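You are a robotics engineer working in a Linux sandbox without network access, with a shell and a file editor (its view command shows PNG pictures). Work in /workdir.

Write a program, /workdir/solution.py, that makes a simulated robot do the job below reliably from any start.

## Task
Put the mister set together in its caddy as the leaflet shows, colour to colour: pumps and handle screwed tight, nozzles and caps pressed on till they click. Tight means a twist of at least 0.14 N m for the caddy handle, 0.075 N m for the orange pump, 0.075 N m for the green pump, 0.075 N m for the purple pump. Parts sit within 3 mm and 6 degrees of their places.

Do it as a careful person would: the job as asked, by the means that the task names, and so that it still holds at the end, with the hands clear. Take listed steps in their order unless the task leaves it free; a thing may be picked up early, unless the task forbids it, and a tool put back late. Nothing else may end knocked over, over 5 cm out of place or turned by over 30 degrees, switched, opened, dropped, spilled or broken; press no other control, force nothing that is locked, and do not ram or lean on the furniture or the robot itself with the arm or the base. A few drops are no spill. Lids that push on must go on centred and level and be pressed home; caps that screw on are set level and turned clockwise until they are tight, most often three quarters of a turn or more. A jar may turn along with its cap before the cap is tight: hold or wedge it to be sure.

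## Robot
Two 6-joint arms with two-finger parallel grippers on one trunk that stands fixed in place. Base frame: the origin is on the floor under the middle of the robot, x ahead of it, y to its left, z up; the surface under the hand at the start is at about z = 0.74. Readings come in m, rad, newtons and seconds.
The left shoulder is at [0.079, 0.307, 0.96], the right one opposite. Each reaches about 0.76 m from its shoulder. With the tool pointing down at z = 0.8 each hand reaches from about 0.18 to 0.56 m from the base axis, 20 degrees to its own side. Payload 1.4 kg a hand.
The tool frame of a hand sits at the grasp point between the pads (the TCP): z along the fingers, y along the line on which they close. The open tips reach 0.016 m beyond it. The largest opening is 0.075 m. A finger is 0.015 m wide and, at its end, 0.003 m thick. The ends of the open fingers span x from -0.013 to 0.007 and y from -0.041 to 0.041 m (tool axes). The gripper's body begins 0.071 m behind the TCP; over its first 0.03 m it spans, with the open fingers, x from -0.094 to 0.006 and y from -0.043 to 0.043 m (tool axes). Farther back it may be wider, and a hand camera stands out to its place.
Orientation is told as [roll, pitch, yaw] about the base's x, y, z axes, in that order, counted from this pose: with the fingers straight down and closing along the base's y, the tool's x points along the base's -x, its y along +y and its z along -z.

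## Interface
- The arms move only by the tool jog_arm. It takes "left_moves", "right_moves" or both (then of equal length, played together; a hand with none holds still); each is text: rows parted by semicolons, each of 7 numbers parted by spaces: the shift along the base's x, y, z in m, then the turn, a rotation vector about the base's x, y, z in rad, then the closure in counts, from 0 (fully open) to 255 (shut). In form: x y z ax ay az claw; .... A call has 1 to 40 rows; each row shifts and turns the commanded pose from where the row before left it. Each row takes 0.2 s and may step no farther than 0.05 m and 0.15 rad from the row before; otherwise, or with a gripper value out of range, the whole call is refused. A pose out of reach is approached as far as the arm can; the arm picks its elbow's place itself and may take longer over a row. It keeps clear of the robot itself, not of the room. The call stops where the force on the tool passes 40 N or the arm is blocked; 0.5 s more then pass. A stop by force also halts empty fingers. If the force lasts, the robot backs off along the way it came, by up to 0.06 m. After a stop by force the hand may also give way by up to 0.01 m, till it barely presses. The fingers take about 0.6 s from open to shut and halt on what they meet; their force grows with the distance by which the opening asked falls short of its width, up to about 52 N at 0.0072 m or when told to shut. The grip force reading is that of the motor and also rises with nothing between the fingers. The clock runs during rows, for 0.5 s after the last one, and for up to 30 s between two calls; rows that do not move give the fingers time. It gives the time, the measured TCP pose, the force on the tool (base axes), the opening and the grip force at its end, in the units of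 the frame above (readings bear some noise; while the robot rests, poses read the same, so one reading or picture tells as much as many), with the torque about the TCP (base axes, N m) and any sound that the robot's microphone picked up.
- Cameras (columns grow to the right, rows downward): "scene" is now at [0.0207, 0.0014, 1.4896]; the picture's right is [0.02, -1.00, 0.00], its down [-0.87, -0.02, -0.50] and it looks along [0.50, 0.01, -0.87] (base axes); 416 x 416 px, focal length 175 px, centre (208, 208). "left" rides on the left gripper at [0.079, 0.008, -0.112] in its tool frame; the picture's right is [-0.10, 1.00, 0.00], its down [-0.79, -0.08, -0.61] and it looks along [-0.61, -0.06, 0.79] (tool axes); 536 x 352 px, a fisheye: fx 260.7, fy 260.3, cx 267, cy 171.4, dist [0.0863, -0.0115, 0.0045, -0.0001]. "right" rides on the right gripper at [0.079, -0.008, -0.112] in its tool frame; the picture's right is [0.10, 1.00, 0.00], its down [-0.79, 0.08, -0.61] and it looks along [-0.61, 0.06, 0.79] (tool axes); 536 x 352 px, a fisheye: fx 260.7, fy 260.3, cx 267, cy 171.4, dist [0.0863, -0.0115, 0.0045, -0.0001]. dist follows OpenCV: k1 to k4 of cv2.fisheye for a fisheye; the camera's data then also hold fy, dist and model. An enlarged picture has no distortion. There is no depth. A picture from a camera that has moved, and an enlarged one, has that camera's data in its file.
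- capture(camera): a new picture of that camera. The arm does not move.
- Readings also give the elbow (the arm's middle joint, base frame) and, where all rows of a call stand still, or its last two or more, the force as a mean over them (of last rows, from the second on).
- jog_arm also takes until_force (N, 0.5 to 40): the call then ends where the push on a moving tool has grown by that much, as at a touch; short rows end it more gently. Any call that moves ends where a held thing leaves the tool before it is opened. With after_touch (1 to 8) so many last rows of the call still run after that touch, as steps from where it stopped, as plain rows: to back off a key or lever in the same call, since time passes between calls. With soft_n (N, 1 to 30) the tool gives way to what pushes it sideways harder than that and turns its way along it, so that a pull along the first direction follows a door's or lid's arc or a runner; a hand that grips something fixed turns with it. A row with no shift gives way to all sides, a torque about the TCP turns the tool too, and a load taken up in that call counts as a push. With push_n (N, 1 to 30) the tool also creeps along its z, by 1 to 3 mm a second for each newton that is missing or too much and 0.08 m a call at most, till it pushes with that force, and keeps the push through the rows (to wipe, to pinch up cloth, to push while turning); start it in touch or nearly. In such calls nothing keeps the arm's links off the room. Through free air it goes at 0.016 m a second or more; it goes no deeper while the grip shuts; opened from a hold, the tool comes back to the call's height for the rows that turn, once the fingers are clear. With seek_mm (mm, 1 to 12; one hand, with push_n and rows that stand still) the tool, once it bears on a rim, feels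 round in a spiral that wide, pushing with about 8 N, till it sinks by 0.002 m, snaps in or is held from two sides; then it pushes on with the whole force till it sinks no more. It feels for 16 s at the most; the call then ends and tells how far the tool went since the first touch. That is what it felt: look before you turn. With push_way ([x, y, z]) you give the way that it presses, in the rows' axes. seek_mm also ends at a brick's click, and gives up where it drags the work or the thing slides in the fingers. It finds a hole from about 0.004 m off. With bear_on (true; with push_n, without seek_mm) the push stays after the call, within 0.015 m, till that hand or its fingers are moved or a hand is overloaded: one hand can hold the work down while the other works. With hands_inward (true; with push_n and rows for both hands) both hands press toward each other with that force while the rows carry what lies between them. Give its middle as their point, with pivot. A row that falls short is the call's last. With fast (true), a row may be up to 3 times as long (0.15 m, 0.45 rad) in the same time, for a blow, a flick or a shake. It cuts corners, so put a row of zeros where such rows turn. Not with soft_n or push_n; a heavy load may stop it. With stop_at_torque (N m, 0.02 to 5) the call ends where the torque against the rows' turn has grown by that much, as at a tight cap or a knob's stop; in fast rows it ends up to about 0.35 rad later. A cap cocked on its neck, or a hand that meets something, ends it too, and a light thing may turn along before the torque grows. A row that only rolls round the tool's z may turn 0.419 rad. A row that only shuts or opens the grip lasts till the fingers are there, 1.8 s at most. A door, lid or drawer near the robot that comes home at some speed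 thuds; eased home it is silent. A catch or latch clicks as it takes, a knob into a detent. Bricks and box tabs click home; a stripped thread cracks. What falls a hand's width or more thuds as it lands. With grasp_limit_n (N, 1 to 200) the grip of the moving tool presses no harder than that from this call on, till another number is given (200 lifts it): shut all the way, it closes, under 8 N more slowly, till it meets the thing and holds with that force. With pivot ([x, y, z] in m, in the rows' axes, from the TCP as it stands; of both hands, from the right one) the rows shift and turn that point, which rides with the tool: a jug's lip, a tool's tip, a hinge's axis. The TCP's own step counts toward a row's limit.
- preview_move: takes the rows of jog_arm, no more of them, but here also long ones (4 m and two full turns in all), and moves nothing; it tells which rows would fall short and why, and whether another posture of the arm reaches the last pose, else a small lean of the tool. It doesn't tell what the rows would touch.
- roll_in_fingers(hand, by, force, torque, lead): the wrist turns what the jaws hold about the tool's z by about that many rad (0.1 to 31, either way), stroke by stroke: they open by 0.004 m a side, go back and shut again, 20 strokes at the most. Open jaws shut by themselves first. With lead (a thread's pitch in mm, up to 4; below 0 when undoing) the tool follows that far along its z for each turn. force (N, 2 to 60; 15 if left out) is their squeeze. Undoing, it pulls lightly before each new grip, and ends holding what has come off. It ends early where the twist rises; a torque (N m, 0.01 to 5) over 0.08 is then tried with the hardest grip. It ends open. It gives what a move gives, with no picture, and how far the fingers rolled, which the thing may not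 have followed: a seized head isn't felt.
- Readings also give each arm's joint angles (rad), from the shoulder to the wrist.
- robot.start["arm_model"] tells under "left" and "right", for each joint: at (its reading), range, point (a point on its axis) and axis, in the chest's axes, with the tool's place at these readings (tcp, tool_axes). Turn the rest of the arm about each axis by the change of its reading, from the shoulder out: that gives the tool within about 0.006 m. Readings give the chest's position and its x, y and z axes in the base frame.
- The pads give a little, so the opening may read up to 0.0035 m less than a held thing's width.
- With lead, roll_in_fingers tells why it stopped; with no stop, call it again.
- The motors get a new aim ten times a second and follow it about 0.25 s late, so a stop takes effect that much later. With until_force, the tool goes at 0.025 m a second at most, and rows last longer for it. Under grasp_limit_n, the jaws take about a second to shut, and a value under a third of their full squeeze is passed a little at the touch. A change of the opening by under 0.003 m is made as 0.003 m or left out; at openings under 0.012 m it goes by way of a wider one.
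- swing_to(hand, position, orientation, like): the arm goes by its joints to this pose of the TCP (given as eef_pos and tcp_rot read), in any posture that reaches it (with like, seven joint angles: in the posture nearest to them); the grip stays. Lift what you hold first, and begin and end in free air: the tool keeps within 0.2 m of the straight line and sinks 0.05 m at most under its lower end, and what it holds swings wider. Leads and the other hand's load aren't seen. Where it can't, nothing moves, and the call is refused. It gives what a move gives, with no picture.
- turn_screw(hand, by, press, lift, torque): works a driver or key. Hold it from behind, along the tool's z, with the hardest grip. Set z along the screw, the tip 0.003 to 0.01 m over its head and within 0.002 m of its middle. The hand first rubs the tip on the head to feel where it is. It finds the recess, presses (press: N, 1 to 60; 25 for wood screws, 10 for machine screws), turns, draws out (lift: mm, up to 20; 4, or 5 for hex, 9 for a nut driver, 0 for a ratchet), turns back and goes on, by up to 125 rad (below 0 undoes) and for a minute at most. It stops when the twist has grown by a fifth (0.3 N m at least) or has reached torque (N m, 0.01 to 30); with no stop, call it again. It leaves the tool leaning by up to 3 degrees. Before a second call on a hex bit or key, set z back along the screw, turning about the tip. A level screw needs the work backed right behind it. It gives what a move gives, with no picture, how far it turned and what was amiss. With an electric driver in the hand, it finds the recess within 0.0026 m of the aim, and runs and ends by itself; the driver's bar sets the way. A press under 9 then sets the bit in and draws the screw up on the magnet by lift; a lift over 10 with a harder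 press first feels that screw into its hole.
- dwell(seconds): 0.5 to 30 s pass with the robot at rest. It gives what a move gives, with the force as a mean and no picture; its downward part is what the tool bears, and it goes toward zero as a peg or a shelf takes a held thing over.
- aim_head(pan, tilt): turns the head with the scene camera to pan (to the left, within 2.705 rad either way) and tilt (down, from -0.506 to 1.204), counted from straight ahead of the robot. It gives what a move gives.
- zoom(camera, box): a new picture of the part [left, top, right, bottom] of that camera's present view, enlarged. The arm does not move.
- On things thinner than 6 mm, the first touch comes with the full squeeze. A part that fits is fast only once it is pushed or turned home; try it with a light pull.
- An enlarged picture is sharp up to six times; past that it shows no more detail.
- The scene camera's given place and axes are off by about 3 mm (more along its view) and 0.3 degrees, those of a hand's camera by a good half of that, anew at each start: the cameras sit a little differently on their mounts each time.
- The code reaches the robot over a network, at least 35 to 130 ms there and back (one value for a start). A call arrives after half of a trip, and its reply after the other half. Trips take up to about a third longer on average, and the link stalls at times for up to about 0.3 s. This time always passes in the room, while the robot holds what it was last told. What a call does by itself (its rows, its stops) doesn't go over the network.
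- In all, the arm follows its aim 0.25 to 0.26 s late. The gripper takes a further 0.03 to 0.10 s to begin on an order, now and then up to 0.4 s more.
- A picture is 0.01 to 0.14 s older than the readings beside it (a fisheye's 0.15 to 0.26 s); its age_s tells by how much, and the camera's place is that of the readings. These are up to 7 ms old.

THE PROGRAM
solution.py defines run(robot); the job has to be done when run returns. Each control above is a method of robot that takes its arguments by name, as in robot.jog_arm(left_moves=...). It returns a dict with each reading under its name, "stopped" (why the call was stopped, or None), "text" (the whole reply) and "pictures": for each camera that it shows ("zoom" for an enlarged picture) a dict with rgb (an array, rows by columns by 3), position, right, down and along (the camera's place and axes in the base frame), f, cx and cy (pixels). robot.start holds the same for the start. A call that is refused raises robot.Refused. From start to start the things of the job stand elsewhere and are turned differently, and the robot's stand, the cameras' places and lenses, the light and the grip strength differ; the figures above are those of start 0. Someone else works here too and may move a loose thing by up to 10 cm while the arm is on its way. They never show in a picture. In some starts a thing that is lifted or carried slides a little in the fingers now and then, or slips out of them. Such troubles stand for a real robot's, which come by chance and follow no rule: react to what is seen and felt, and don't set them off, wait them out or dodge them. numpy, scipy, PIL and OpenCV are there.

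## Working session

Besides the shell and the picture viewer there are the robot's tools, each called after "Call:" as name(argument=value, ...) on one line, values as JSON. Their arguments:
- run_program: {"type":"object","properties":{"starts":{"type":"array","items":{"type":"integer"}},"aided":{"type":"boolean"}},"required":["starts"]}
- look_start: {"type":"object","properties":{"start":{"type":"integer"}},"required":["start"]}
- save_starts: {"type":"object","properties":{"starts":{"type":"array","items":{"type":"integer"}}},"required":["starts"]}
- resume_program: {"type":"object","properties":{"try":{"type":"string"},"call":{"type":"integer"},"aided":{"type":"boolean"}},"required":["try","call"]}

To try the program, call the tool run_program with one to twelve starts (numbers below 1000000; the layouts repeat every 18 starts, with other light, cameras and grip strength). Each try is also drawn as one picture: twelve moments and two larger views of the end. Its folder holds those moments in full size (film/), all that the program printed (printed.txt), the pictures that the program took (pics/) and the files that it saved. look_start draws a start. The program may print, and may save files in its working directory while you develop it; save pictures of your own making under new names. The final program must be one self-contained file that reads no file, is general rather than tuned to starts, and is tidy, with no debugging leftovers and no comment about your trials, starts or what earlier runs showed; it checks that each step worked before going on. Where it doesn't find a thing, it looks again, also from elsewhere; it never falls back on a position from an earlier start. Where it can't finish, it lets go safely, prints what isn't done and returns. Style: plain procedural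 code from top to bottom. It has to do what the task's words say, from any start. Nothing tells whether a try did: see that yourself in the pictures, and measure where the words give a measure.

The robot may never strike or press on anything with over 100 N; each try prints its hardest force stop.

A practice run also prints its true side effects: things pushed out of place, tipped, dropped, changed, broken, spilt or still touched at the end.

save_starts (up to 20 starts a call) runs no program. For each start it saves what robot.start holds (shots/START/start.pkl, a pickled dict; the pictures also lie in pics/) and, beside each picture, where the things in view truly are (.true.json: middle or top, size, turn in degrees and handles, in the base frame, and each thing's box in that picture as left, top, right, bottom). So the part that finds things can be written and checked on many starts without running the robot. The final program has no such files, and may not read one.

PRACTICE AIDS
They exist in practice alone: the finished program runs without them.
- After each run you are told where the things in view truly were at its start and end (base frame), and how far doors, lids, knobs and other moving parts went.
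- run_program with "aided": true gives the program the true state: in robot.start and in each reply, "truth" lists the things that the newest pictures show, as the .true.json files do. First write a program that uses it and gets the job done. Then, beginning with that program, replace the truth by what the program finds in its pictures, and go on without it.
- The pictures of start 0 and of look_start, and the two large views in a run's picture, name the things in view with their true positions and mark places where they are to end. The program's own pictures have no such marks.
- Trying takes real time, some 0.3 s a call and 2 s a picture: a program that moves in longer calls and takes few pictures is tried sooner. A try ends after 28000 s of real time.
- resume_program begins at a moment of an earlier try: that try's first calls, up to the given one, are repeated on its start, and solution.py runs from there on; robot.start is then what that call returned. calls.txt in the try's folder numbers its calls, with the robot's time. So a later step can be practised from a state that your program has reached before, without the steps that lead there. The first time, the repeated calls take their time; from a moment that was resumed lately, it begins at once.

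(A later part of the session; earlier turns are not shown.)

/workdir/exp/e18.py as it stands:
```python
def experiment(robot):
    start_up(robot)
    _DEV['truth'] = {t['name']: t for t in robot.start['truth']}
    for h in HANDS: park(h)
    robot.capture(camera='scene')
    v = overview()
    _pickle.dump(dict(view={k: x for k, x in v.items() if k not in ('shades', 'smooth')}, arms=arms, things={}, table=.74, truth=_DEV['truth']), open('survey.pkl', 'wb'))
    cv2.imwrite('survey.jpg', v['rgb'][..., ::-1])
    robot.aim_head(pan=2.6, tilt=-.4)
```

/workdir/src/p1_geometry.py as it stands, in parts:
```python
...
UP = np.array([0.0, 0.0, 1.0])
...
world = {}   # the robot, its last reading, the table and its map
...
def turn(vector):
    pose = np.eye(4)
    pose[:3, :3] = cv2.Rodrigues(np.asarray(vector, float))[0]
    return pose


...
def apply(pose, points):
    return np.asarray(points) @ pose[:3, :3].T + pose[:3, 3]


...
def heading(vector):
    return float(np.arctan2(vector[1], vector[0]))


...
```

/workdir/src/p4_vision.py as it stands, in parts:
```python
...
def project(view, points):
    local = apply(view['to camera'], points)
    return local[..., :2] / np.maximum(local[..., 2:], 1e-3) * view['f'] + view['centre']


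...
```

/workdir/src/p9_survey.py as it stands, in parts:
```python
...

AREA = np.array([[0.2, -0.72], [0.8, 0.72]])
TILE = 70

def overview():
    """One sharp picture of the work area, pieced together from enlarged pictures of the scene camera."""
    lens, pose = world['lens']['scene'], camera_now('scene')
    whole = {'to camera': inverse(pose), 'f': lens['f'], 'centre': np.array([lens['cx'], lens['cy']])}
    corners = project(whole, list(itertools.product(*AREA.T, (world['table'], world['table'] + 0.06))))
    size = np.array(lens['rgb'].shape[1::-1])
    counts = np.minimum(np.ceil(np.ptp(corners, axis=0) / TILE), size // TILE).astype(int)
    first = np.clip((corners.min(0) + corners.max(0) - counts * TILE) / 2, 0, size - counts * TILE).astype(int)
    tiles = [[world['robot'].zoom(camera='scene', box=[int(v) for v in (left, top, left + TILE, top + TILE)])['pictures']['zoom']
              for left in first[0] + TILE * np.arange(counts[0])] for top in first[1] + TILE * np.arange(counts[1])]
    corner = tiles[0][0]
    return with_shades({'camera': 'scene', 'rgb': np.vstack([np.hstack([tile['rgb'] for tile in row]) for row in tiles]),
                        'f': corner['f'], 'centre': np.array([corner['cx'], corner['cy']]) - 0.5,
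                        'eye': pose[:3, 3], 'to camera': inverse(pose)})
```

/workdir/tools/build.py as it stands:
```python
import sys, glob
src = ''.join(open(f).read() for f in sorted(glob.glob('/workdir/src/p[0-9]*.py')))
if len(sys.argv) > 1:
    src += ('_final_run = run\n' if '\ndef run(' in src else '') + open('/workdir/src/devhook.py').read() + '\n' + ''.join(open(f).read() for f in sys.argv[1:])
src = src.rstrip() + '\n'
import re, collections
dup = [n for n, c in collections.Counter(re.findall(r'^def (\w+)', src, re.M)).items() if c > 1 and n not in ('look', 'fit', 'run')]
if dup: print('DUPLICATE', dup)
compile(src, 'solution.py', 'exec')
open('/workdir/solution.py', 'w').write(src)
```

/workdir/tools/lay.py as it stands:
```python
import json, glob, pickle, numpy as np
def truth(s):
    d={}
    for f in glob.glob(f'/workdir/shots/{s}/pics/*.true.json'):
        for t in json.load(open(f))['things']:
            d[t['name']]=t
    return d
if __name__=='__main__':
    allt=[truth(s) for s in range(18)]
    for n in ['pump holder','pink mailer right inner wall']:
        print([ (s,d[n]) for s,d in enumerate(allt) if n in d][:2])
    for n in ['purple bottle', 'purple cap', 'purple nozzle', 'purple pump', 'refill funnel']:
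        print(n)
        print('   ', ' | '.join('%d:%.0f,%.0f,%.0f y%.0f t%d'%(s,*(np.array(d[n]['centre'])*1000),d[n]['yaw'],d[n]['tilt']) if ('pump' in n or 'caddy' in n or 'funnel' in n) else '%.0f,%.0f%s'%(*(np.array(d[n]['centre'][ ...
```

View /workdir/tmp/m.png

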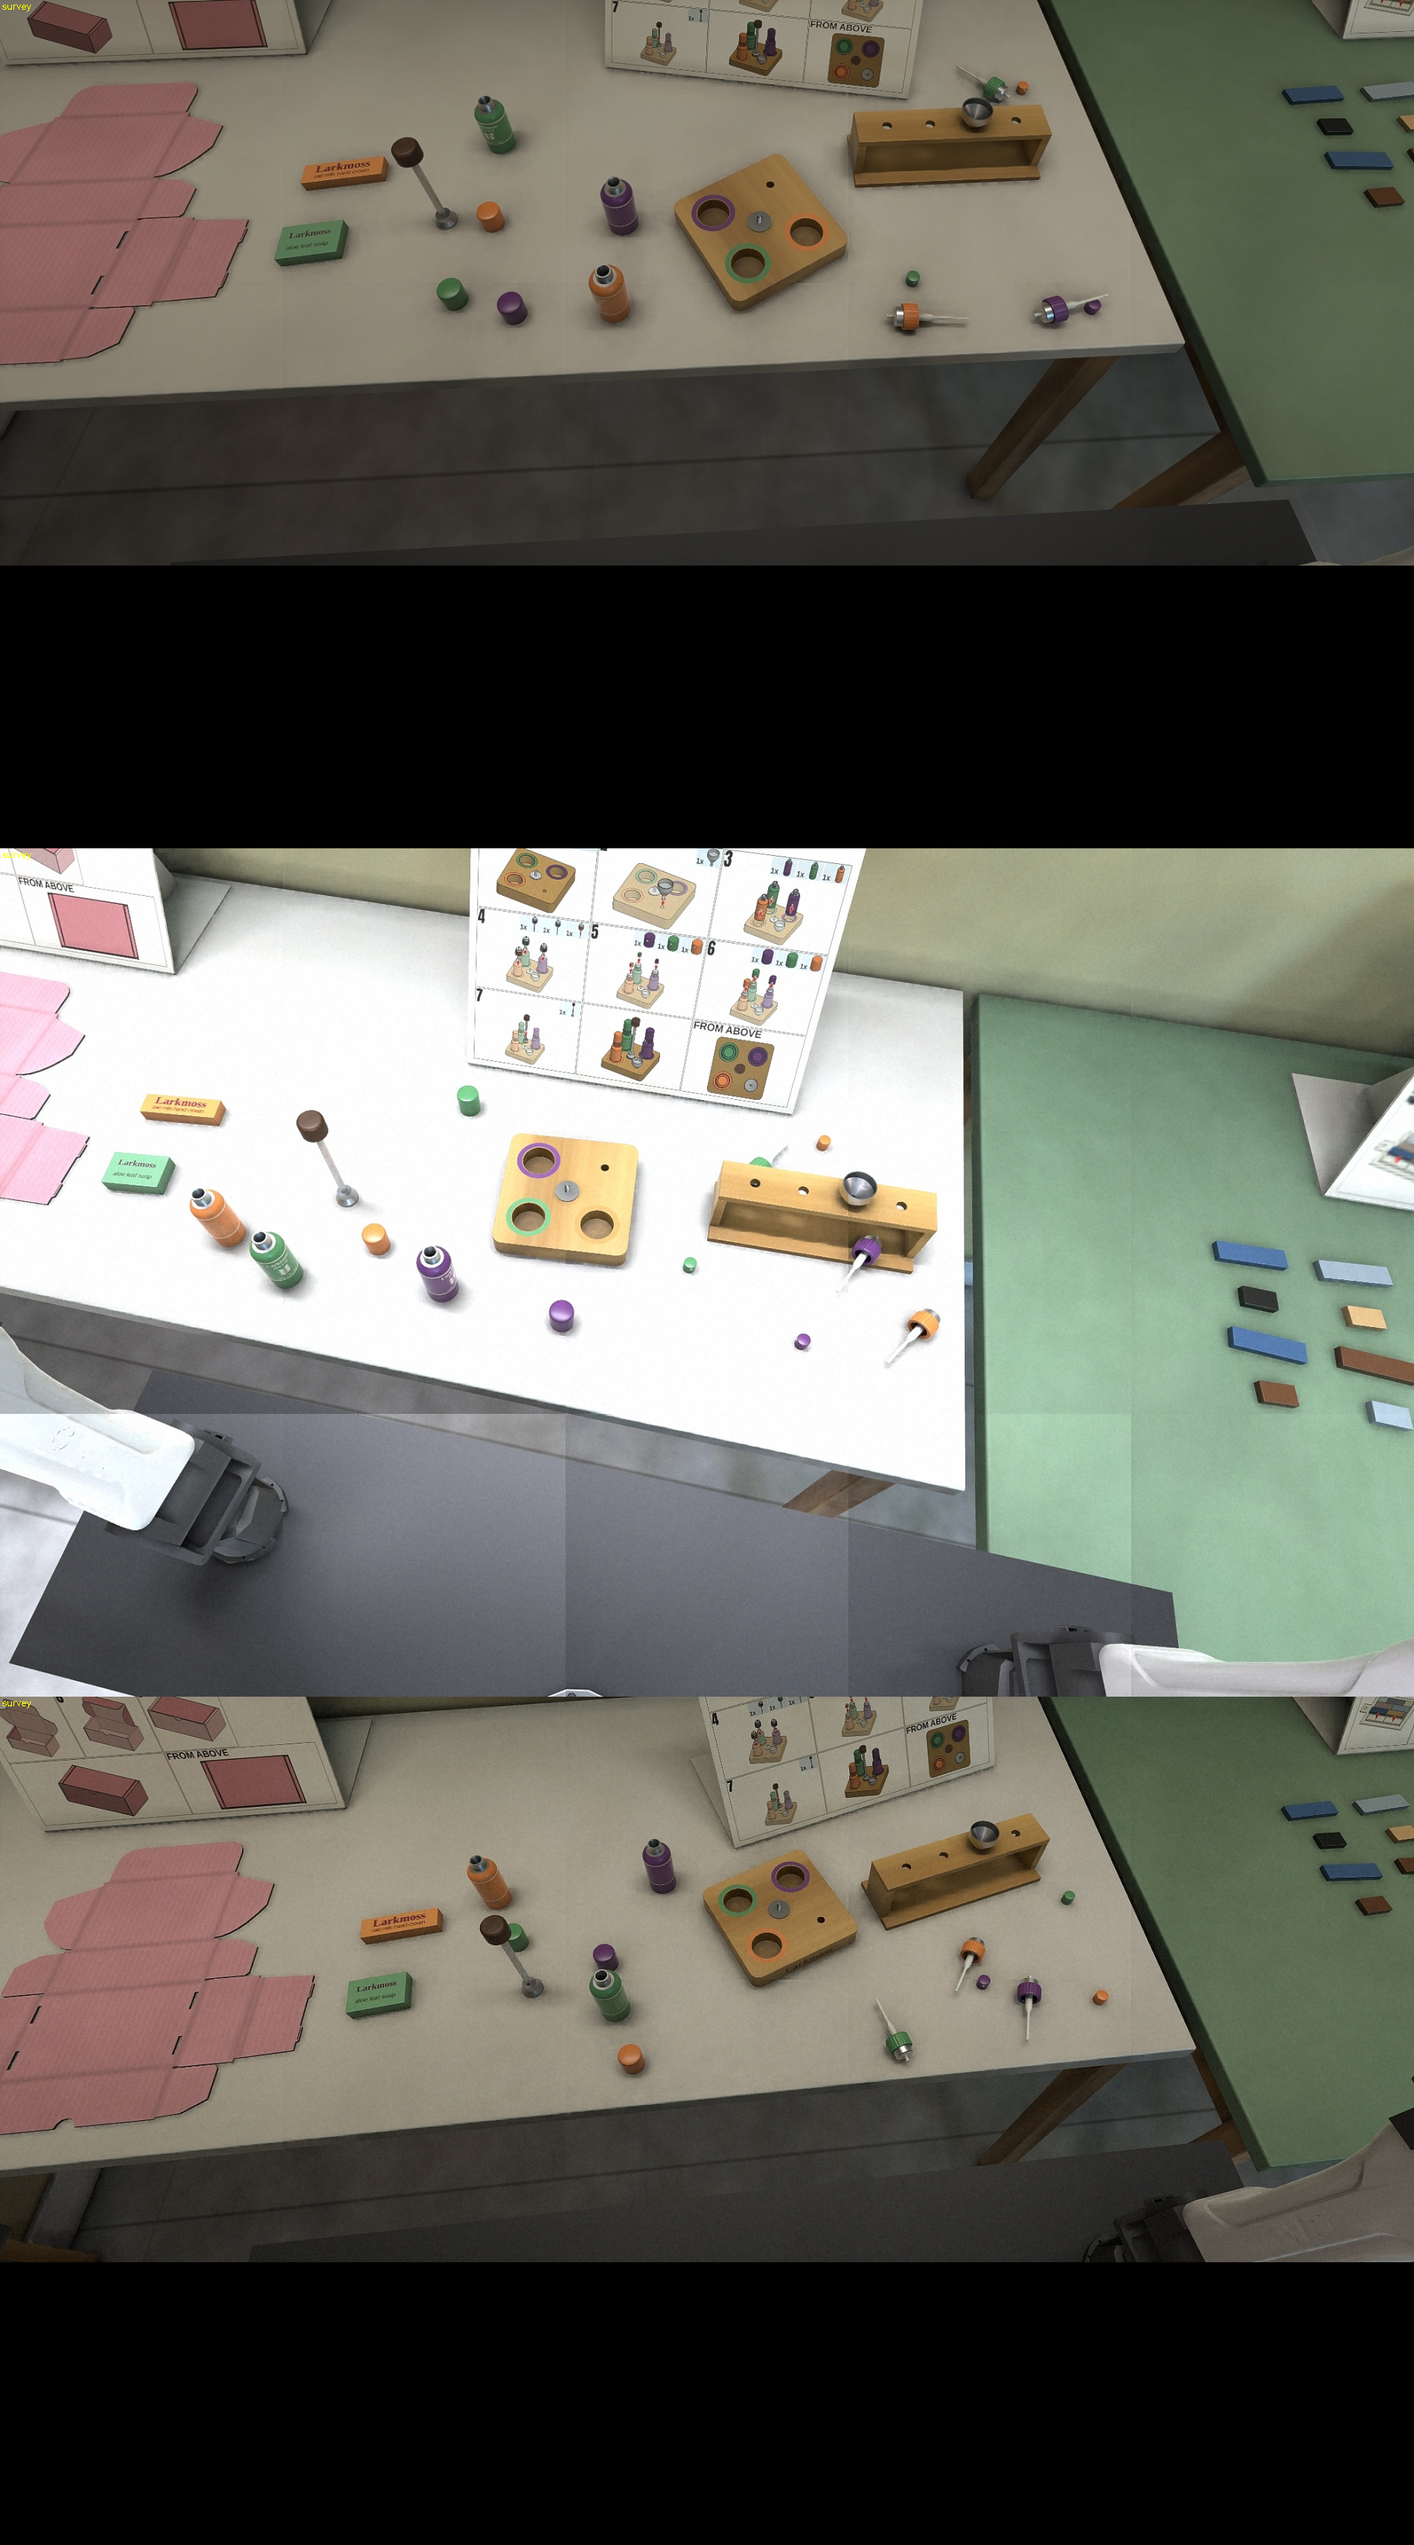

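```bash
cd /workdir && python3 - <<'EOF'
import sys; sys.path.insert(0,'tools')
from lay import truth
import pickle, numpy as np
for s in range(18):
    d=pickle.load(open(f'/workdir/shots/{s}/start.pkl','rb')); pan=d['head pan, tilt'][0]
    T=truth(s); P=np.array([t['centre'][:2] for n,t in T.items() if n.split()[-1] in ('bottle','cap','pump','nozzle','handle','funnel','caddy','holder')])
    f=P@[np.cos(pan),np.sin(pan)]; l=P@[-np.sin(pan),np.cos(pan)]
    print(s,len(P),'fwd %.2f %.2f lat %.2f %.2f'%(f.min(),f.max(),l.min(),l.max()), 'leaflet', [(t['centre'],t['yaw'],t['size'],t['tilt']) for n,t in T.items() if 'mister leaf' in n])
print(d['arm_model']['left']['range'])
EOF
```

```text
0 15 fwd 0.30 0.55 lat -0.46 0.39 leaflet []
1 14 fwd 0.39 0.74 lat -0.37 0.36 leaflet []
2 15 fwd 0.33 0.70 lat -0.32 0.38 leaflet [([0.552, 0.515, 0.873], -39.0, [0.42, 0.193, 0.265], 0)]
3 16 fwd 0.30 0.65 lat -0.37 0.38 leaflet []
4 15 fwd 0.34 0.60 lat -0.43 0.33 leaflet []
5 15 fwd 0.37 0.81 lat -0.27 0.39 leaflet []
6 15 fwd 0.34 0.64 lat -0.41 0.34 leaflet []
7 16 fwd 0.35 0.62 lat -0.34 0.42 leaflet []
8 15 fwd 0.37 0.64 lat -0.33 0.33 leaflet []
9 15 fwd 0.21 0.68 lat -0.41 0.36 leaflet []
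10 15 fwd 0.23 0.69 lat -0.33 0.34 leaflet []
11 15 fwd 0.36 0.69 lat -0.35 0.36 leaflet []
12 15 fwd 0.33 0.62 lat -0.32 0.37 leaflet []
13 14 fwd 0.32 0.64 lat -0.36 0.38 leaflet []
14 15 fwd 0.28 0.64 lat -0.40 0.39 leaflet []
15 15 fwd 0.29 0.64 lat -0.36 0.37 leaflet []
16 15 fwd 0.39 0.70 lat -0.44 0.36 leaflet []
17 14 fwd 0.35 0.80 lat -0.32 0.36 leaflet []
[[-2.58309, 3.01942], [-1.53589, 2.05949], [0.0, 0.0], [0.03491, 3.05433], [-1.53589, 1.53589], [0.03491, 3.10669], [-2.05949, 2.05949]]
```

```bash
cd /workdir && python3 - <<'EOF'
s=open('src/p9_survey.py').read()
s=s.replace("AREA = np.array([[0.2, -0.72], [0.8, 0.72]])\n","AREA = np.array([[0.17, -0.5], [0.88, 0.5]])  # ahead and to the left, as the head faces at the start\n")
s=s.replace("""    corners = project(whole, list(itertools.product(*AREA.T, (world['table'], world['table'] + 0.06))))
""","""    corners = list(itertools.product(*AREA.T, (world['table'], world['table'] + 0.06)))
    corners = project(whole, apply(turn(UP * heading(pose[:, 2])), corners))
""")
s=s.replace("TILE = 70","TILE = 76")
open('src/p9_survey.py','w').write(s)
EOF
python3 tools/build.py exp/common.py exp/e18.py
```

```text
(no output)
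```

Call:
run_program(starts=[27,28,29,30,31,32,33,34,35], aided=true)

```text
start 27: the program ran to its end; ended at 11 s after 12 calls; force stops 0; side effects: none; picture: runs/033_start27/film.png
truly, at the start (base frame, m): bamboo caddy middle [0.478, 0.082, 0.76], turned -100.0 degrees; orange bottle middle [0.442, 0.268, 0.782], turned 140.0 degrees; green bottle middle [0.307, 0.146, 0.782], turned -69.0 degrees; purple bottle middle [0.291, 0.266, 0.782], turned 150.0 degrees; refill funnel middle [0.459, -0.25, 0.813], turned 173.0 degrees; caddy handle middle [0.256, 0.407, 0.812], turned -143.0 degrees; orange pump middle [0.265, -0.321, 0.753], turned -112.0 degrees; orange nozzle middle [0.267, -0.151, 0.747], turned -79.0 degrees; orange cap middle [0.646, 0.238, 0.754], turned -176.0 degrees; green pump middle [0.421, -0.342, 0.753], turned 107.0 degrees; green nozzle middle [0.356, -0.226, 0.747], turned 130.0 degrees; green cap middle [0.358, -0.1, 0.754], turned -3.0 degrees; purple pump middle [0.338, -0.236, 0.753], turned -81.0 degrees; purple nozzle middle [0.3, -0.072, 0.747], turned -33.0 degrees; purple cap middle [0.334, 0.384, 0.754], turned 39.0 degrees; soap box middle [0.365, 0.535, 0.748], turned -84.0 degrees
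truly, at the end (base frame, m): bamboo caddy middle [0.478, 0.082, 0.76], turned -100.0 degrees; orange bottle middle [0.442, 0.268, 0.782], turned 140.0 degrees; green bottle middle [0.307, 0.146, 0.782], turned -69.0 degrees; purple bottle middle [0.291, 0.266, 0.782], turned 150.0 degrees; refill funnel middle [0.459, -0.25, 0.813], turned 173.0 degrees; caddy handle middle [0.256, 0.407, 0.812], turned -143.0 degrees; orange pump middle [0.265, -0.321, 0.753], turned -112.0 degrees; orange nozzle middle [0.267, -0.151, 0.747], turned -79.0 degrees; green pump middle [0.421, -0.342, 0.753], turned 107.0 degrees; green nozzle middle [0.356, -0.226, 0.747], turned 130.0 degrees; green cap middle [0.358, -0.1, 0.754], turned -3.0 degrees; purple pump middle [0.338, -0.236, 0.753], turned -81.0 degrees; purple nozzle middle [0.3, -0.072, 0.747], turned -33.0 degrees; purple cap middle [0.334, 0.384, 0.754], turned 39.0 degrees; pink mailer right front ear middle [0.269, 0.735, 0.741], turned to -0.0 degrees (shut 90.0, open 0.0); soap box middle [0.365, 0.535, 0.748], turned -84.0 degrees
truly, parts that move: pink mailer right front ear turns from 90 (shut) to 0 (open) degrees: -0 at the start, -0 to -0 on the way, -0 at the end

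start 28: the program ran to its end; ended at 12 s after 12 calls; force stops 0; side effects: none; picture: runs/033_start28/film.png
truly, at the start (base frame, m): bamboo caddy middle [0.365, 0.088, 0.76], turned -10.0 degrees; orange bottle middle [0.363, 0.342, 0.782], turned 91.0 degrees; green bottle middle [0.617, 0.442, 0.782], turned 103.0 degrees; purple bottle middle [0.471, 0.243, 0.782], turned 89.0 degrees; refill funnel middle [0.54, -0.201, 0.813], turned -164.0 degrees; caddy handle middle [0.445, 0.435, 0.812], turned -143.0 degrees; orange nozzle middle [0.366, -0.101, 0.747], turned 45.0 degrees; orange cap middle [0.375, 0.229, 0.754], turned -110.0 degrees; green pump middle [0.609, -0.166, 0.753], turned -94.0 degrees; green nozzle middle [0.417, -0.212, 0.747], turned -128.0 degrees; green cap middle [0.584, 0.079, 0.754], turned 42.0 degrees; purple pump middle [0.576, -0.084, 0.752], turned 38.0 degrees; purple nozzle middle [0.289, -0.281, 0.747], turned 38.0 degrees; purple cap middle [0.57, 0.287, 0.754], turned 40.0 degrees; soap box middle [0.415, 0.585, 0.748], turned -84.0 degrees; pink mailer right inner wall middle [0.405, 0.706, 0.741], turned to 0.0 degrees (shut 90.0, open 0.0)
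truly, at the end (base frame, m): bamboo caddy middle [0.365, 0.088, 0.76], turned -10.0 degrees; orange bottle middle [0.363, 0.342, 0.782], turned 91.0 degrees; green bottle middle [0.617, 0.442, 0.782], turned 103.0 degrees; purple bottle middle [0.471, 0.243, 0.782], turned 89.0 degrees; refill funnel middle [0.54, -0.201, 0.813], turned -164.0 degrees; caddy handle middle [0.445, 0.435, 0.812], turned -143.0 degrees; orange nozzle middle [0.366, -0.101, 0.747], turned 45.0 degrees; orange cap middle [0.375, 0.229, 0.754], turned -110.0 degrees; green pump middle [0.609, -0.166, 0.753], turned -94.0 degrees; green nozzle middle [0.417, -0.212, 0.747], turned -128.0 degrees; green cap middle [0.584, 0.079, 0.754], turned 42.0 degrees; purple pump middle [0.576, -0.084, 0.752], turned 38.0 degrees; purple nozzle middle [0.289, -0.281, 0.747], turned 38.0 degrees; soap box middle [0.415, 0.585, 0.748], turned -84.0 degrees; pink mailer right front ear middle [0.319, 0.785, 0.741], turned to -0.0 degrees (shut 90.0, open 0.0); pink mailer right inner wall middle [0.405, 0.706, 0.741], turned to 0.0 degrees (shut 90.0, open 0.0)
truly, parts that move: pink mailer right inner wall turns from 90 (shut) to 0 (open) degrees: 0 at the start, 0 to 0 on the way, 0 at the end; pink mailer right front ear turns from 90 (shut) to 0 (open) degrees: -0 at the start, -0 to -0 on the way, -0 at the end

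start 29: the program ran to its end; ended at 11 s after 12 calls; force stops 0; side effects: none; picture: runs/033_start29/film.png
truly, at the start (base frame, m): bamboo caddy middle [0.463, 0.229, 0.76], turned 88.0 degrees; orange bottle middle [0.339, 0.263, 0.782], turned -127.0 degrees; green bottle middle [0.39, 0.458, 0.782], turned 126.0 degrees; purple bottle middle [0.364, 0.359, 0.782], turned 6.0 degrees; refill funnel middle [0.555, -0.146, 0.813], turned -180.0 degrees; caddy handle middle [0.535, 0.482, 0.812], turned -143.0 degrees; orange pump middle [0.496, -0.246, 0.753], turned 147.0 degrees; orange nozzle middle [0.365, 0.007, 0.747], turned -144.0 degrees; orange cap middle [0.641, 0.3, 0.754], turned -46.0 degrees; green pump middle [0.464, -0.038, 0.753], turned -69.0 degrees; green nozzle middle [0.49, 0.059, 0.747], turned 58.0 degrees; green cap middle [0.623, 0.129, 0.754], turned 58.0 degrees; purple pump middle [0.622, -0.005, 0.753], turned 82.0 degrees; purple nozzle middle [0.373, 0.122, 0.747], turned 118.0 degrees; purple cap middle [0.49, 0.354, 0.754], turned -109.0 degrees; soap box middle [0.465, 0.635, 0.748], turned -84.0 degrees
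truly, at the end (base frame, m): bamboo caddy middle [0.463, 0.229, 0.76], turned 88.0 degrees; orange bottle middle [0.339, 0.263, 0.782], turned -127.0 degrees; green bottle middle [0.39, 0.458, 0.782], turned 126.0 degrees; purple bottle middle [0.364, 0.359, 0.782], turned 6.0 degrees; refill funnel middle [0.555, -0.146, 0.813], turned -180.0 degrees; caddy handle middle [0.535, 0.482, 0.812], turned -143.0 degrees; orange pump middle [0.496, -0.246, 0.753], turned 147.0 degrees; orange nozzle middle [0.365, 0.007, 0.747], turned -144.0 degrees; green pump middle [0.464, -0.038, 0.753], turned -69.0 degrees; green nozzle middle [0.49, 0.059, 0.747], turned 58.0 degrees; purple pump middle [0.622, -0.005, 0.753], turned 82.0 degrees; purple nozzle middle [0.373, 0.122, 0.747], turned 118.0 degrees; purple cap middle [0.49, 0.354, 0.754], turned -109.0 degrees

start 30: the program ran to its end; ended at 12 s after 12 calls; force stops 0; side effects: none; picture: runs/033_start30/film.png
truly, at the start (base frame, m): bamboo caddy middle [0.465, 0.11, 0.76], turned -88.0 degrees; orange bottle middle [0.406, 0.298, 0.782], turned 81.0 degrees; green bottle middle [0.473, 0.259, 0.782], turned 139.0 degrees; purple bottle middle [0.508, 0.351, 0.782], turned -157.0 degrees; refill funnel middle [0.563, -0.258, 0.813], turned -177.0 degrees; caddy handle middle [0.575, 0.304, 0.812], turned -144.0 degrees; orange pump middle [0.447, -0.166, 0.755], turned 12.0 degrees; orange nozzle middle [0.391, -0.112, 0.747], turned -34.0 degrees; orange cap middle [0.342, 0.267, 0.754], turned 69.0 degrees; green pump middle [0.448, -0.343, 0.753], turned -1.0 degrees; green nozzle middle [0.439, -0.144, 0.747], turned -125.0 degrees; green cap middle [0.494, -0.037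, 0.754], turned -56.0 degrees; purple pump middle [0.603, -0.182, 0.761], turned -109.0 degrees; purple nozzle middle [0.658, -0.039, 0.747], turned -18.0 degrees; purple cap middle [0.624, 0.126, 0.754], turned 110.0 degrees; pump holder middle [0.562, -0.232, 0.775], turned -87.0 degrees
truly, at the end (base frame, m): bamboo caddy middle [0.465, 0.11, 0.76], turned -88.0 degrees; orange bottle middle [0.406, 0.298, 0.782], turned 81.0 degrees; green bottle middle [0.473, 0.259, 0.782], turned 139.0 degrees; purple bottle middle [0.508, 0.351, 0.782], turned -157.0 degrees; refill funnel middle [0.563, -0.258, 0.813], turned -177.0 degrees; orange pump middle [0.447, -0.166, 0.755], turned 12.0 degrees; orange nozzle middle [0.391, -0.112, 0.747], turned -34.0 degrees; orange cap middle [0.342, 0.267, 0.754], turned 69.0 degrees; green pump middle [0.448, -0.343, 0.753], turned -1.0 degrees; green nozzle middle [0.439, -0.144, 0.747], turned -125.0 degrees; green cap middle [0.494, -0.037, 0.754], turned -56.0 degrees; purple nozzle middle [0.658, -0.039, 0.747], turned -18.0 degrees; pink mailer right front ear middle [0.369, 0.735, 0.741], turned to -0.0 degrees (shut 90.0, open 0.0)
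truly, parts that move: pink mailer right front ear turns from 90 (shut) to 0 (open) degrees: -0 at the start, -0 to -0 on the way, -0 at the end

start 31: the program ran to its end; ended at 11 s after 12 calls; force stops 0; side effects: none; picture: runs/033_start31/film.png
truly, at the start (base frame, m): bamboo caddy middle [0.421, 0.117, 0.76], turned -164.0 degrees; orange bottle middle [0.454, 0.347, 0.782], turned -114.0 degrees; green bottle middle [0.531, 0.493, 0.782], turned -153.0 degrees; purple bottle middle [0.433, 0.456, 0.782], turned 15.0 degrees; refill funnel middle [0.543, -0.146, 0.813], turned 166.0 degrees; caddy handle middle [0.354, 0.487, 0.812], turned 162.0 degrees; orange pump middle [0.603, -0.214, 0.753], turned 173.0 degrees; orange nozzle middle [0.414, -0.232, 0.747], turned 110.0 degrees; orange cap middle [0.357, 0.248, 0.754], turned 165.0 degrees; green pump middle [0.383, -0.205, 0.753], turned 143.0 degrees; green cap middle [0.376, 0.337, 0.754], turned 10.0 degrees; purple pump middle [0.441, -0.157, 0.752], turned -154.0 degrees; purple nozzle middle [0.448, -0.075, 0.747], turned 82.0 degrees; purple cap middle [0.534, 0.295, 0.754], turned 44.0 degrees; soap box middle [0.415, 0.635, 0.748], turned -84.0 degrees; pump holder middle [0.549, -0.121, 0.775], turned -104.0 degrees
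truly, at the end (base frame, m): bamboo caddy middle [0.421, 0.117, 0.76], turned -164.0 degrees; orange bottle middle [0.454, 0.347, 0.782], turned -114.0 degrees; green bottle middle [0.531, 0.493, 0.782], turned -153.0 degrees; purple bottle middle [0.433, 0.456, 0.782], turned 15.0 degrees; refill funnel middle [0.543, -0.146, 0.813], turned 166.0 degrees; caddy handle middle [0.354, 0.487, 0.812], turned 162.0 degrees; orange nozzle middle [0.414, -0.232, 0.747], turned 110.0 degrees; orange cap middle [0.357, 0.248, 0.754], turned 165.0 degrees; green pump middle [0.383, -0.205, 0.753], turned 143.0 degrees; green nozzle middle [0.53, -0.289, 0.747], turned 9.0 degrees; green cap middle [0.376, 0.337, 0.754], turned 10.0 degrees; purple pump middle [0.441, -0.157, 0.752], turned -154.0 degrees; purple nozzle middle [0.448, -0.075, 0.747], turned 82.0 degrees; soap box middle [0.415, 0.635, 0.748], turned -84.0 degrees

start 32: the program ran to its end; ended at 11 s after 12 calls; force stops 0; side effects: none; picture: runs/033_start32/film.png
truly, at the start (base frame, m): bamboo caddy middle [0.47, 0.062, 0.76], turned -8.0 degrees; orange bottle middle [0.507, 0.195, 0.782], turned 8.0 degrees; green bottle middle [0.607, 0.23, 0.782], turned -35.0 degrees; purple bottle middle [0.453, 0.295, 0.782], turned -145.0 degrees; refill funnel middle [0.494, -0.305, 0.813], turned 176.0 degrees; caddy handle middle [0.535, 0.284, 0.812], turned 147.0 degrees; orange pump middle [0.341, -0.349, 0.753], turned 86.0 degrees; orange nozzle middle [0.608, -0.405, 0.747], turned -70.0 degrees; orange cap middle [0.295, 0.184, 0.754], turned -178.0 degrees; green pump middle [0.397, -0.218, 0.753], turned -72.0 degrees; green nozzle middle [0.286, -0.04, 0.747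], turned 75.0 degrees; green cap middle [0.343, 0.091, 0.754], turned 108.0 degrees; purple pump middle [0.538, -0.173, 0.753], turned -122.0 degrees; purple nozzle middle [0.402, -0.442, 0.747], turned 94.0 degrees; purple cap middle [0.553, 0.342, 0.754], turned -136.0 degrees; soap box middle [0.415, 0.485, 0.748], turned -84.0 degrees
truly, at the end (base frame, m): bamboo caddy middle [0.47, 0.062, 0.76], turned -8.0 degrees; orange bottle middle [0.507, 0.195, 0.782], turned 8.0 degrees; refill funnel middle [0.494, -0.305, 0.813], turned 176.0 degrees; orange pump middle [0.341, -0.349, 0.753], turned 86.0 degrees; orange nozzle middle [0.608, -0.405, 0.747], turned -70.0 degrees; orange cap middle [0.295, 0.184, 0.754], turned -178.0 degrees; green pump middle [0.397, -0.218, 0.753], turned -72.0 degrees; green nozzle middle [0.286, -0.04, 0.747], turned 75.0 degrees; green cap middle [0.343, 0.091, 0.754], turned 108.0 degrees; purple pump middle [0.538, -0.173, 0.753], turned -122.0 degrees; purple nozzle middle [0.402, -0.442, 0.747], turned 94.0 degrees; purple cap middle [0.553, 0.342, 0.754], turned -136.0 degrees; pink mailer right front ear middle [0.319, 0.685, 0.741], turned to -0.0 degrees (shut 90.0, open 0.0); pink mailer right inner wall middle [0.405, 0.606, 0.741], turned to 0.0 degrees (shut 90.0, open 0.0); soap box middle [0.415, 0.485, 0.748], turned -84.0 degrees; pink mailer right wall top middle [0.405, 0.64, 0.741], turned to 0.0 degrees (shut 90.0, open 0.0)
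truly, parts that move: pink mailer right front ear turns from 90 (shut) to 0 (open) degrees: -0 at the start, -0 to -0 on the way, -0 at the end; pink mailer right inner wall turns from 90 (shut) to 0 (open) degrees: 0 at the start, 0 to 0 on the way, 0 at the end; pink mailer right wall top turns from 90 (shut) to 0 (open) degrees: 0 at the start, 0 to 0 on the way, 0 at the end

start 33: the program ran to its end; ended at 11 s after 12 calls; force stops 0; side effects: none; picture: runs/033_start33/film.png
truly, at the start (base frame, m): bamboo caddy middle [0.543, -0.009, 0.76], turned 15.0 degrees; orange bottle middle [0.341, 0.37, 0.782], turned -180.0 degrees; green bottle middle [0.621, 0.269, 0.782], turned -129.0 degrees; purple bottle middle [0.343, 0.266, 0.782], turned 3.0 degrees; refill funnel middle [0.482, -0.311, 0.813], turned 174.0 degrees; caddy handle middle [0.426, 0.344, 0.812], turned 177.0 degrees; orange pump middle [0.527, -0.36, 0.753], turned -137.0 degrees; orange nozzle middle [0.638, -0.179, 0.747], turned -40.0 degrees; orange cap middle [0.289, -0.071, 0.754], turned -70.0 degrees; green pump middle [0.333, -0.171, 0.753], turned 27.0 degrees; green nozzle middle [0.312, -0.132, 0.747], turned 4.0 degrees; green cap middle [0.339, -0.051, 0.754], turned -155.0 degrees; purple pump middle [0.562, -0.153, 0.753], turned 30.0 degrees; purple nozzle middle [0.329, -0.364, 0.747], turned -33.0 degrees; purple cap middle [0.415, 0.061, 0.754], turned 56.0 degrees; soap box middle [0.415, 0.485, 0.748], turned -84.0 degrees
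truly, at the end (base frame, m): bamboo caddy middle [0.543, -0.009, 0.76], turned 15.0 degrees; orange bottle middle [0.341, 0.37, 0.782], turned -180.0 degrees; purple bottle middle [0.343, 0.266, 0.782], turned 3.0 degrees; refill funnel middle [0.482, -0.311, 0.813], turned 174.0 degrees; caddy handle middle [0.426, 0.344, 0.812], turned 177.0 degrees; orange pump middle [0.527, -0.36, 0.753], turned -137.0 degrees; orange nozzle middle [0.638, -0.179, 0.747], turned -40.0 degrees; orange cap middle [0.289, -0.071, 0.754], turned -70.0 degrees; green pump middle [0.333, -0.171, 0.753], turned 27.0 degrees; green nozzle middle [0.312, -0.132, 0.747], turned 4.0 degrees; green cap middle [0.339, -0.051, 0.754], turned -155.0 degrees; purple pump middle [0.562, -0.153, 0.753], turned 30.0 degrees; purple nozzle middle [0.329, -0.364, 0.747], turned -33.0 degrees; purple cap middle [0.415, 0.061, 0.754], turned 56.0 degrees; pink mailer right front ear middle [0.319, 0.685, 0.741], turned to -0.0 degrees (shut 90.0, open 0.0); pink mailer right inner wall middle [0.405, 0.606, 0.741], turned to 0.0 degrees (shut 90.0, open 0.0)
truly, parts that move: pink mailer right front ear turns from 90 (shut) to 0 (open) degrees: -0 at the start, -0 to -0 on the way, -0 at the end; pink mailer right inner wall turns from 90 (shut) to 0 (open) degrees: 0 at the start, 0 to 0 on the way, 0 at the end

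start 34: the program ran to its end; ended at 11 s after 12 calls; force stops 0; side effects: none; picture: runs/033_start34/film.png
truly, at the start (base frame, m): bamboo caddy middle [0.532, 0.126, 0.76], turned -94.0 degrees; orange bottle middle [0.54, -0.051, 0.782], turned 113.0 degrees; green bottle middle [0.669, 0.017, 0.782], turned 75.0 degrees; purple bottle middle [0.439, 0.409, 0.782], turned -44.0 degrees; refill funnel middle [0.62, -0.305, 0.813], turned -176.0 degrees; caddy handle middle [0.656, 0.382, 0.812], turned 143.0 degrees; orange pump middle [0.499, -0.386, 0.753], turned 116.0 degrees; orange nozzle middle [0.504, -0.137, 0.747], turned 66.0 degrees; orange cap middle [0.651, 0.076, 0.754], turned -56.0 degrees; green pump middle [0.435, -0.249, 0.753], turned 176.0 degrees; green nozzle middle [0.413, -0.162, 0.747], turned -172.0 degrees; green cap middle [0.402, 0.091, 0.754], turned -144.0 degrees; purple pump middle [0.507, -0.226, 0.753], turned -19.0 degrees; purple nozzle middle [0.454, -0.128, 0.747], turned 50.0 degrees; purple cap middle [0.451, -0.074, 0.754], turned -169.0 degrees; soap box middle [0.515, 0.485, 0.748], turned -84.0 degrees
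truly, at the end (base frame, m): bamboo caddy middle [0.532, 0.126, 0.76], turned -94.0 degrees; orange bottle middle [0.54, -0.051, 0.782], turned 113.0 degrees; green bottle middle [0.669, 0.017, 0.782], turned 75.0 degrees; purple bottle middle [0.439, 0.409, 0.782], turned -44.0 degrees; refill funnel middle [0.62, -0.305, 0.813], turned -176.0 degrees; caddy handle middle [0.656, 0.382, 0.812], turned 143.0 degrees; orange pump middle [0.499, -0.386, 0.753], turned 116.0 degrees; orange nozzle middle [0.504, -0.137, 0.747], turned 66.0 degrees; green pump middle [0.435, -0.249, 0.753], turned 176.0 degrees; green nozzle middle [0.413, -0.162, 0.747], turned -172.0 degrees; green cap middle [0.402, 0.091, 0.754], turned -144.0 degrees; purple pump middle [0.507, -0.226, 0.753], turned -19.0 degrees; purple nozzle middle [0.454, -0.128, 0.747], turned 50.0 degrees; purple cap middle [0.451, -0.074, 0.754], turned -169.0 degrees

start 35: the program ran to its end; ended at 12 s after 12 calls; force stops 0; side effects: none; picture: runs/033_start35/film.png
truly, at the start (base frame, m): bamboo caddy middle [0.34, 0.116, 0.76], turned -165.0 degrees; orange bottle middle [0.679, 0.471, 0.782], turned 142.0 degrees; green bottle middle [0.328, 0.515, 0.782], turned 76.0 degrees; purple bottle middle [0.51, 0.39, 0.782], turned 3.0 degrees; refill funnel middle [0.522, -0.079, 0.813], turned 172.0 degrees; caddy handle middle [0.388, 0.422, 0.812], turned 168.0 degrees; orange pump middle [0.436, 0.035, 0.753], turned 153.0 degrees; orange nozzle middle [0.379, -0.017, 0.747], turned 43.0 degrees; orange cap middle [0.542, 0.153, 0.754], turned -152.0 degrees; green pump middle [0.612, -0.068, 0.753], turned 40.0 degrees; green cap middle [0.471, 0.248, 0.754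], turned -45.0 degrees; purple pump middle [0.444, -0.167, 0.753], turned -123.0 degrees; purple nozzle middle [0.486, 0.186, 0.747], turned 1.0 degrees; purple cap middle [0.518, 0.528, 0.754], turned 62.0 degrees; pump holder middle [0.525, -0.053, 0.775], turned -98.0 degrees
truly, at the end (base frame, m): bamboo caddy middle [0.34, 0.116, 0.76], turned -165.0 degrees; green bottle middle [0.328, 0.515, 0.782], turned 76.0 degrees; purple bottle middle [0.51, 0.39, 0.782], turned 3.0 degrees; refill funnel middle [0.522, -0.079, 0.813], turned 172.0 degrees; caddy handle middle [0.388, 0.422, 0.812], turned 168.0 degrees; orange pump middle [0.436, 0.035, 0.753], turned 153.0 degrees; orange nozzle middle [0.379, -0.017, 0.747], turned 43.0 degrees; orange cap middle [0.542, 0.153, 0.754], turned -152.0 degrees; green pump middle [0.612, -0.068, 0.753], turned 40.0 degrees; green cap middle [0.471, 0.248, 0.754], turned -45.0 degrees; purple pump middle [0.444, -0.167, 0.753], turned -123.0 degrees; purple nozzle middle [0.486, 0.186, 0.747], turned 1.0 degrees; purple cap middle [0.518, 0.528, 0.754], turned 62.0 degrees; soap box middle [0.415, 0.685, 0.748], turned -84.0 degrees
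```

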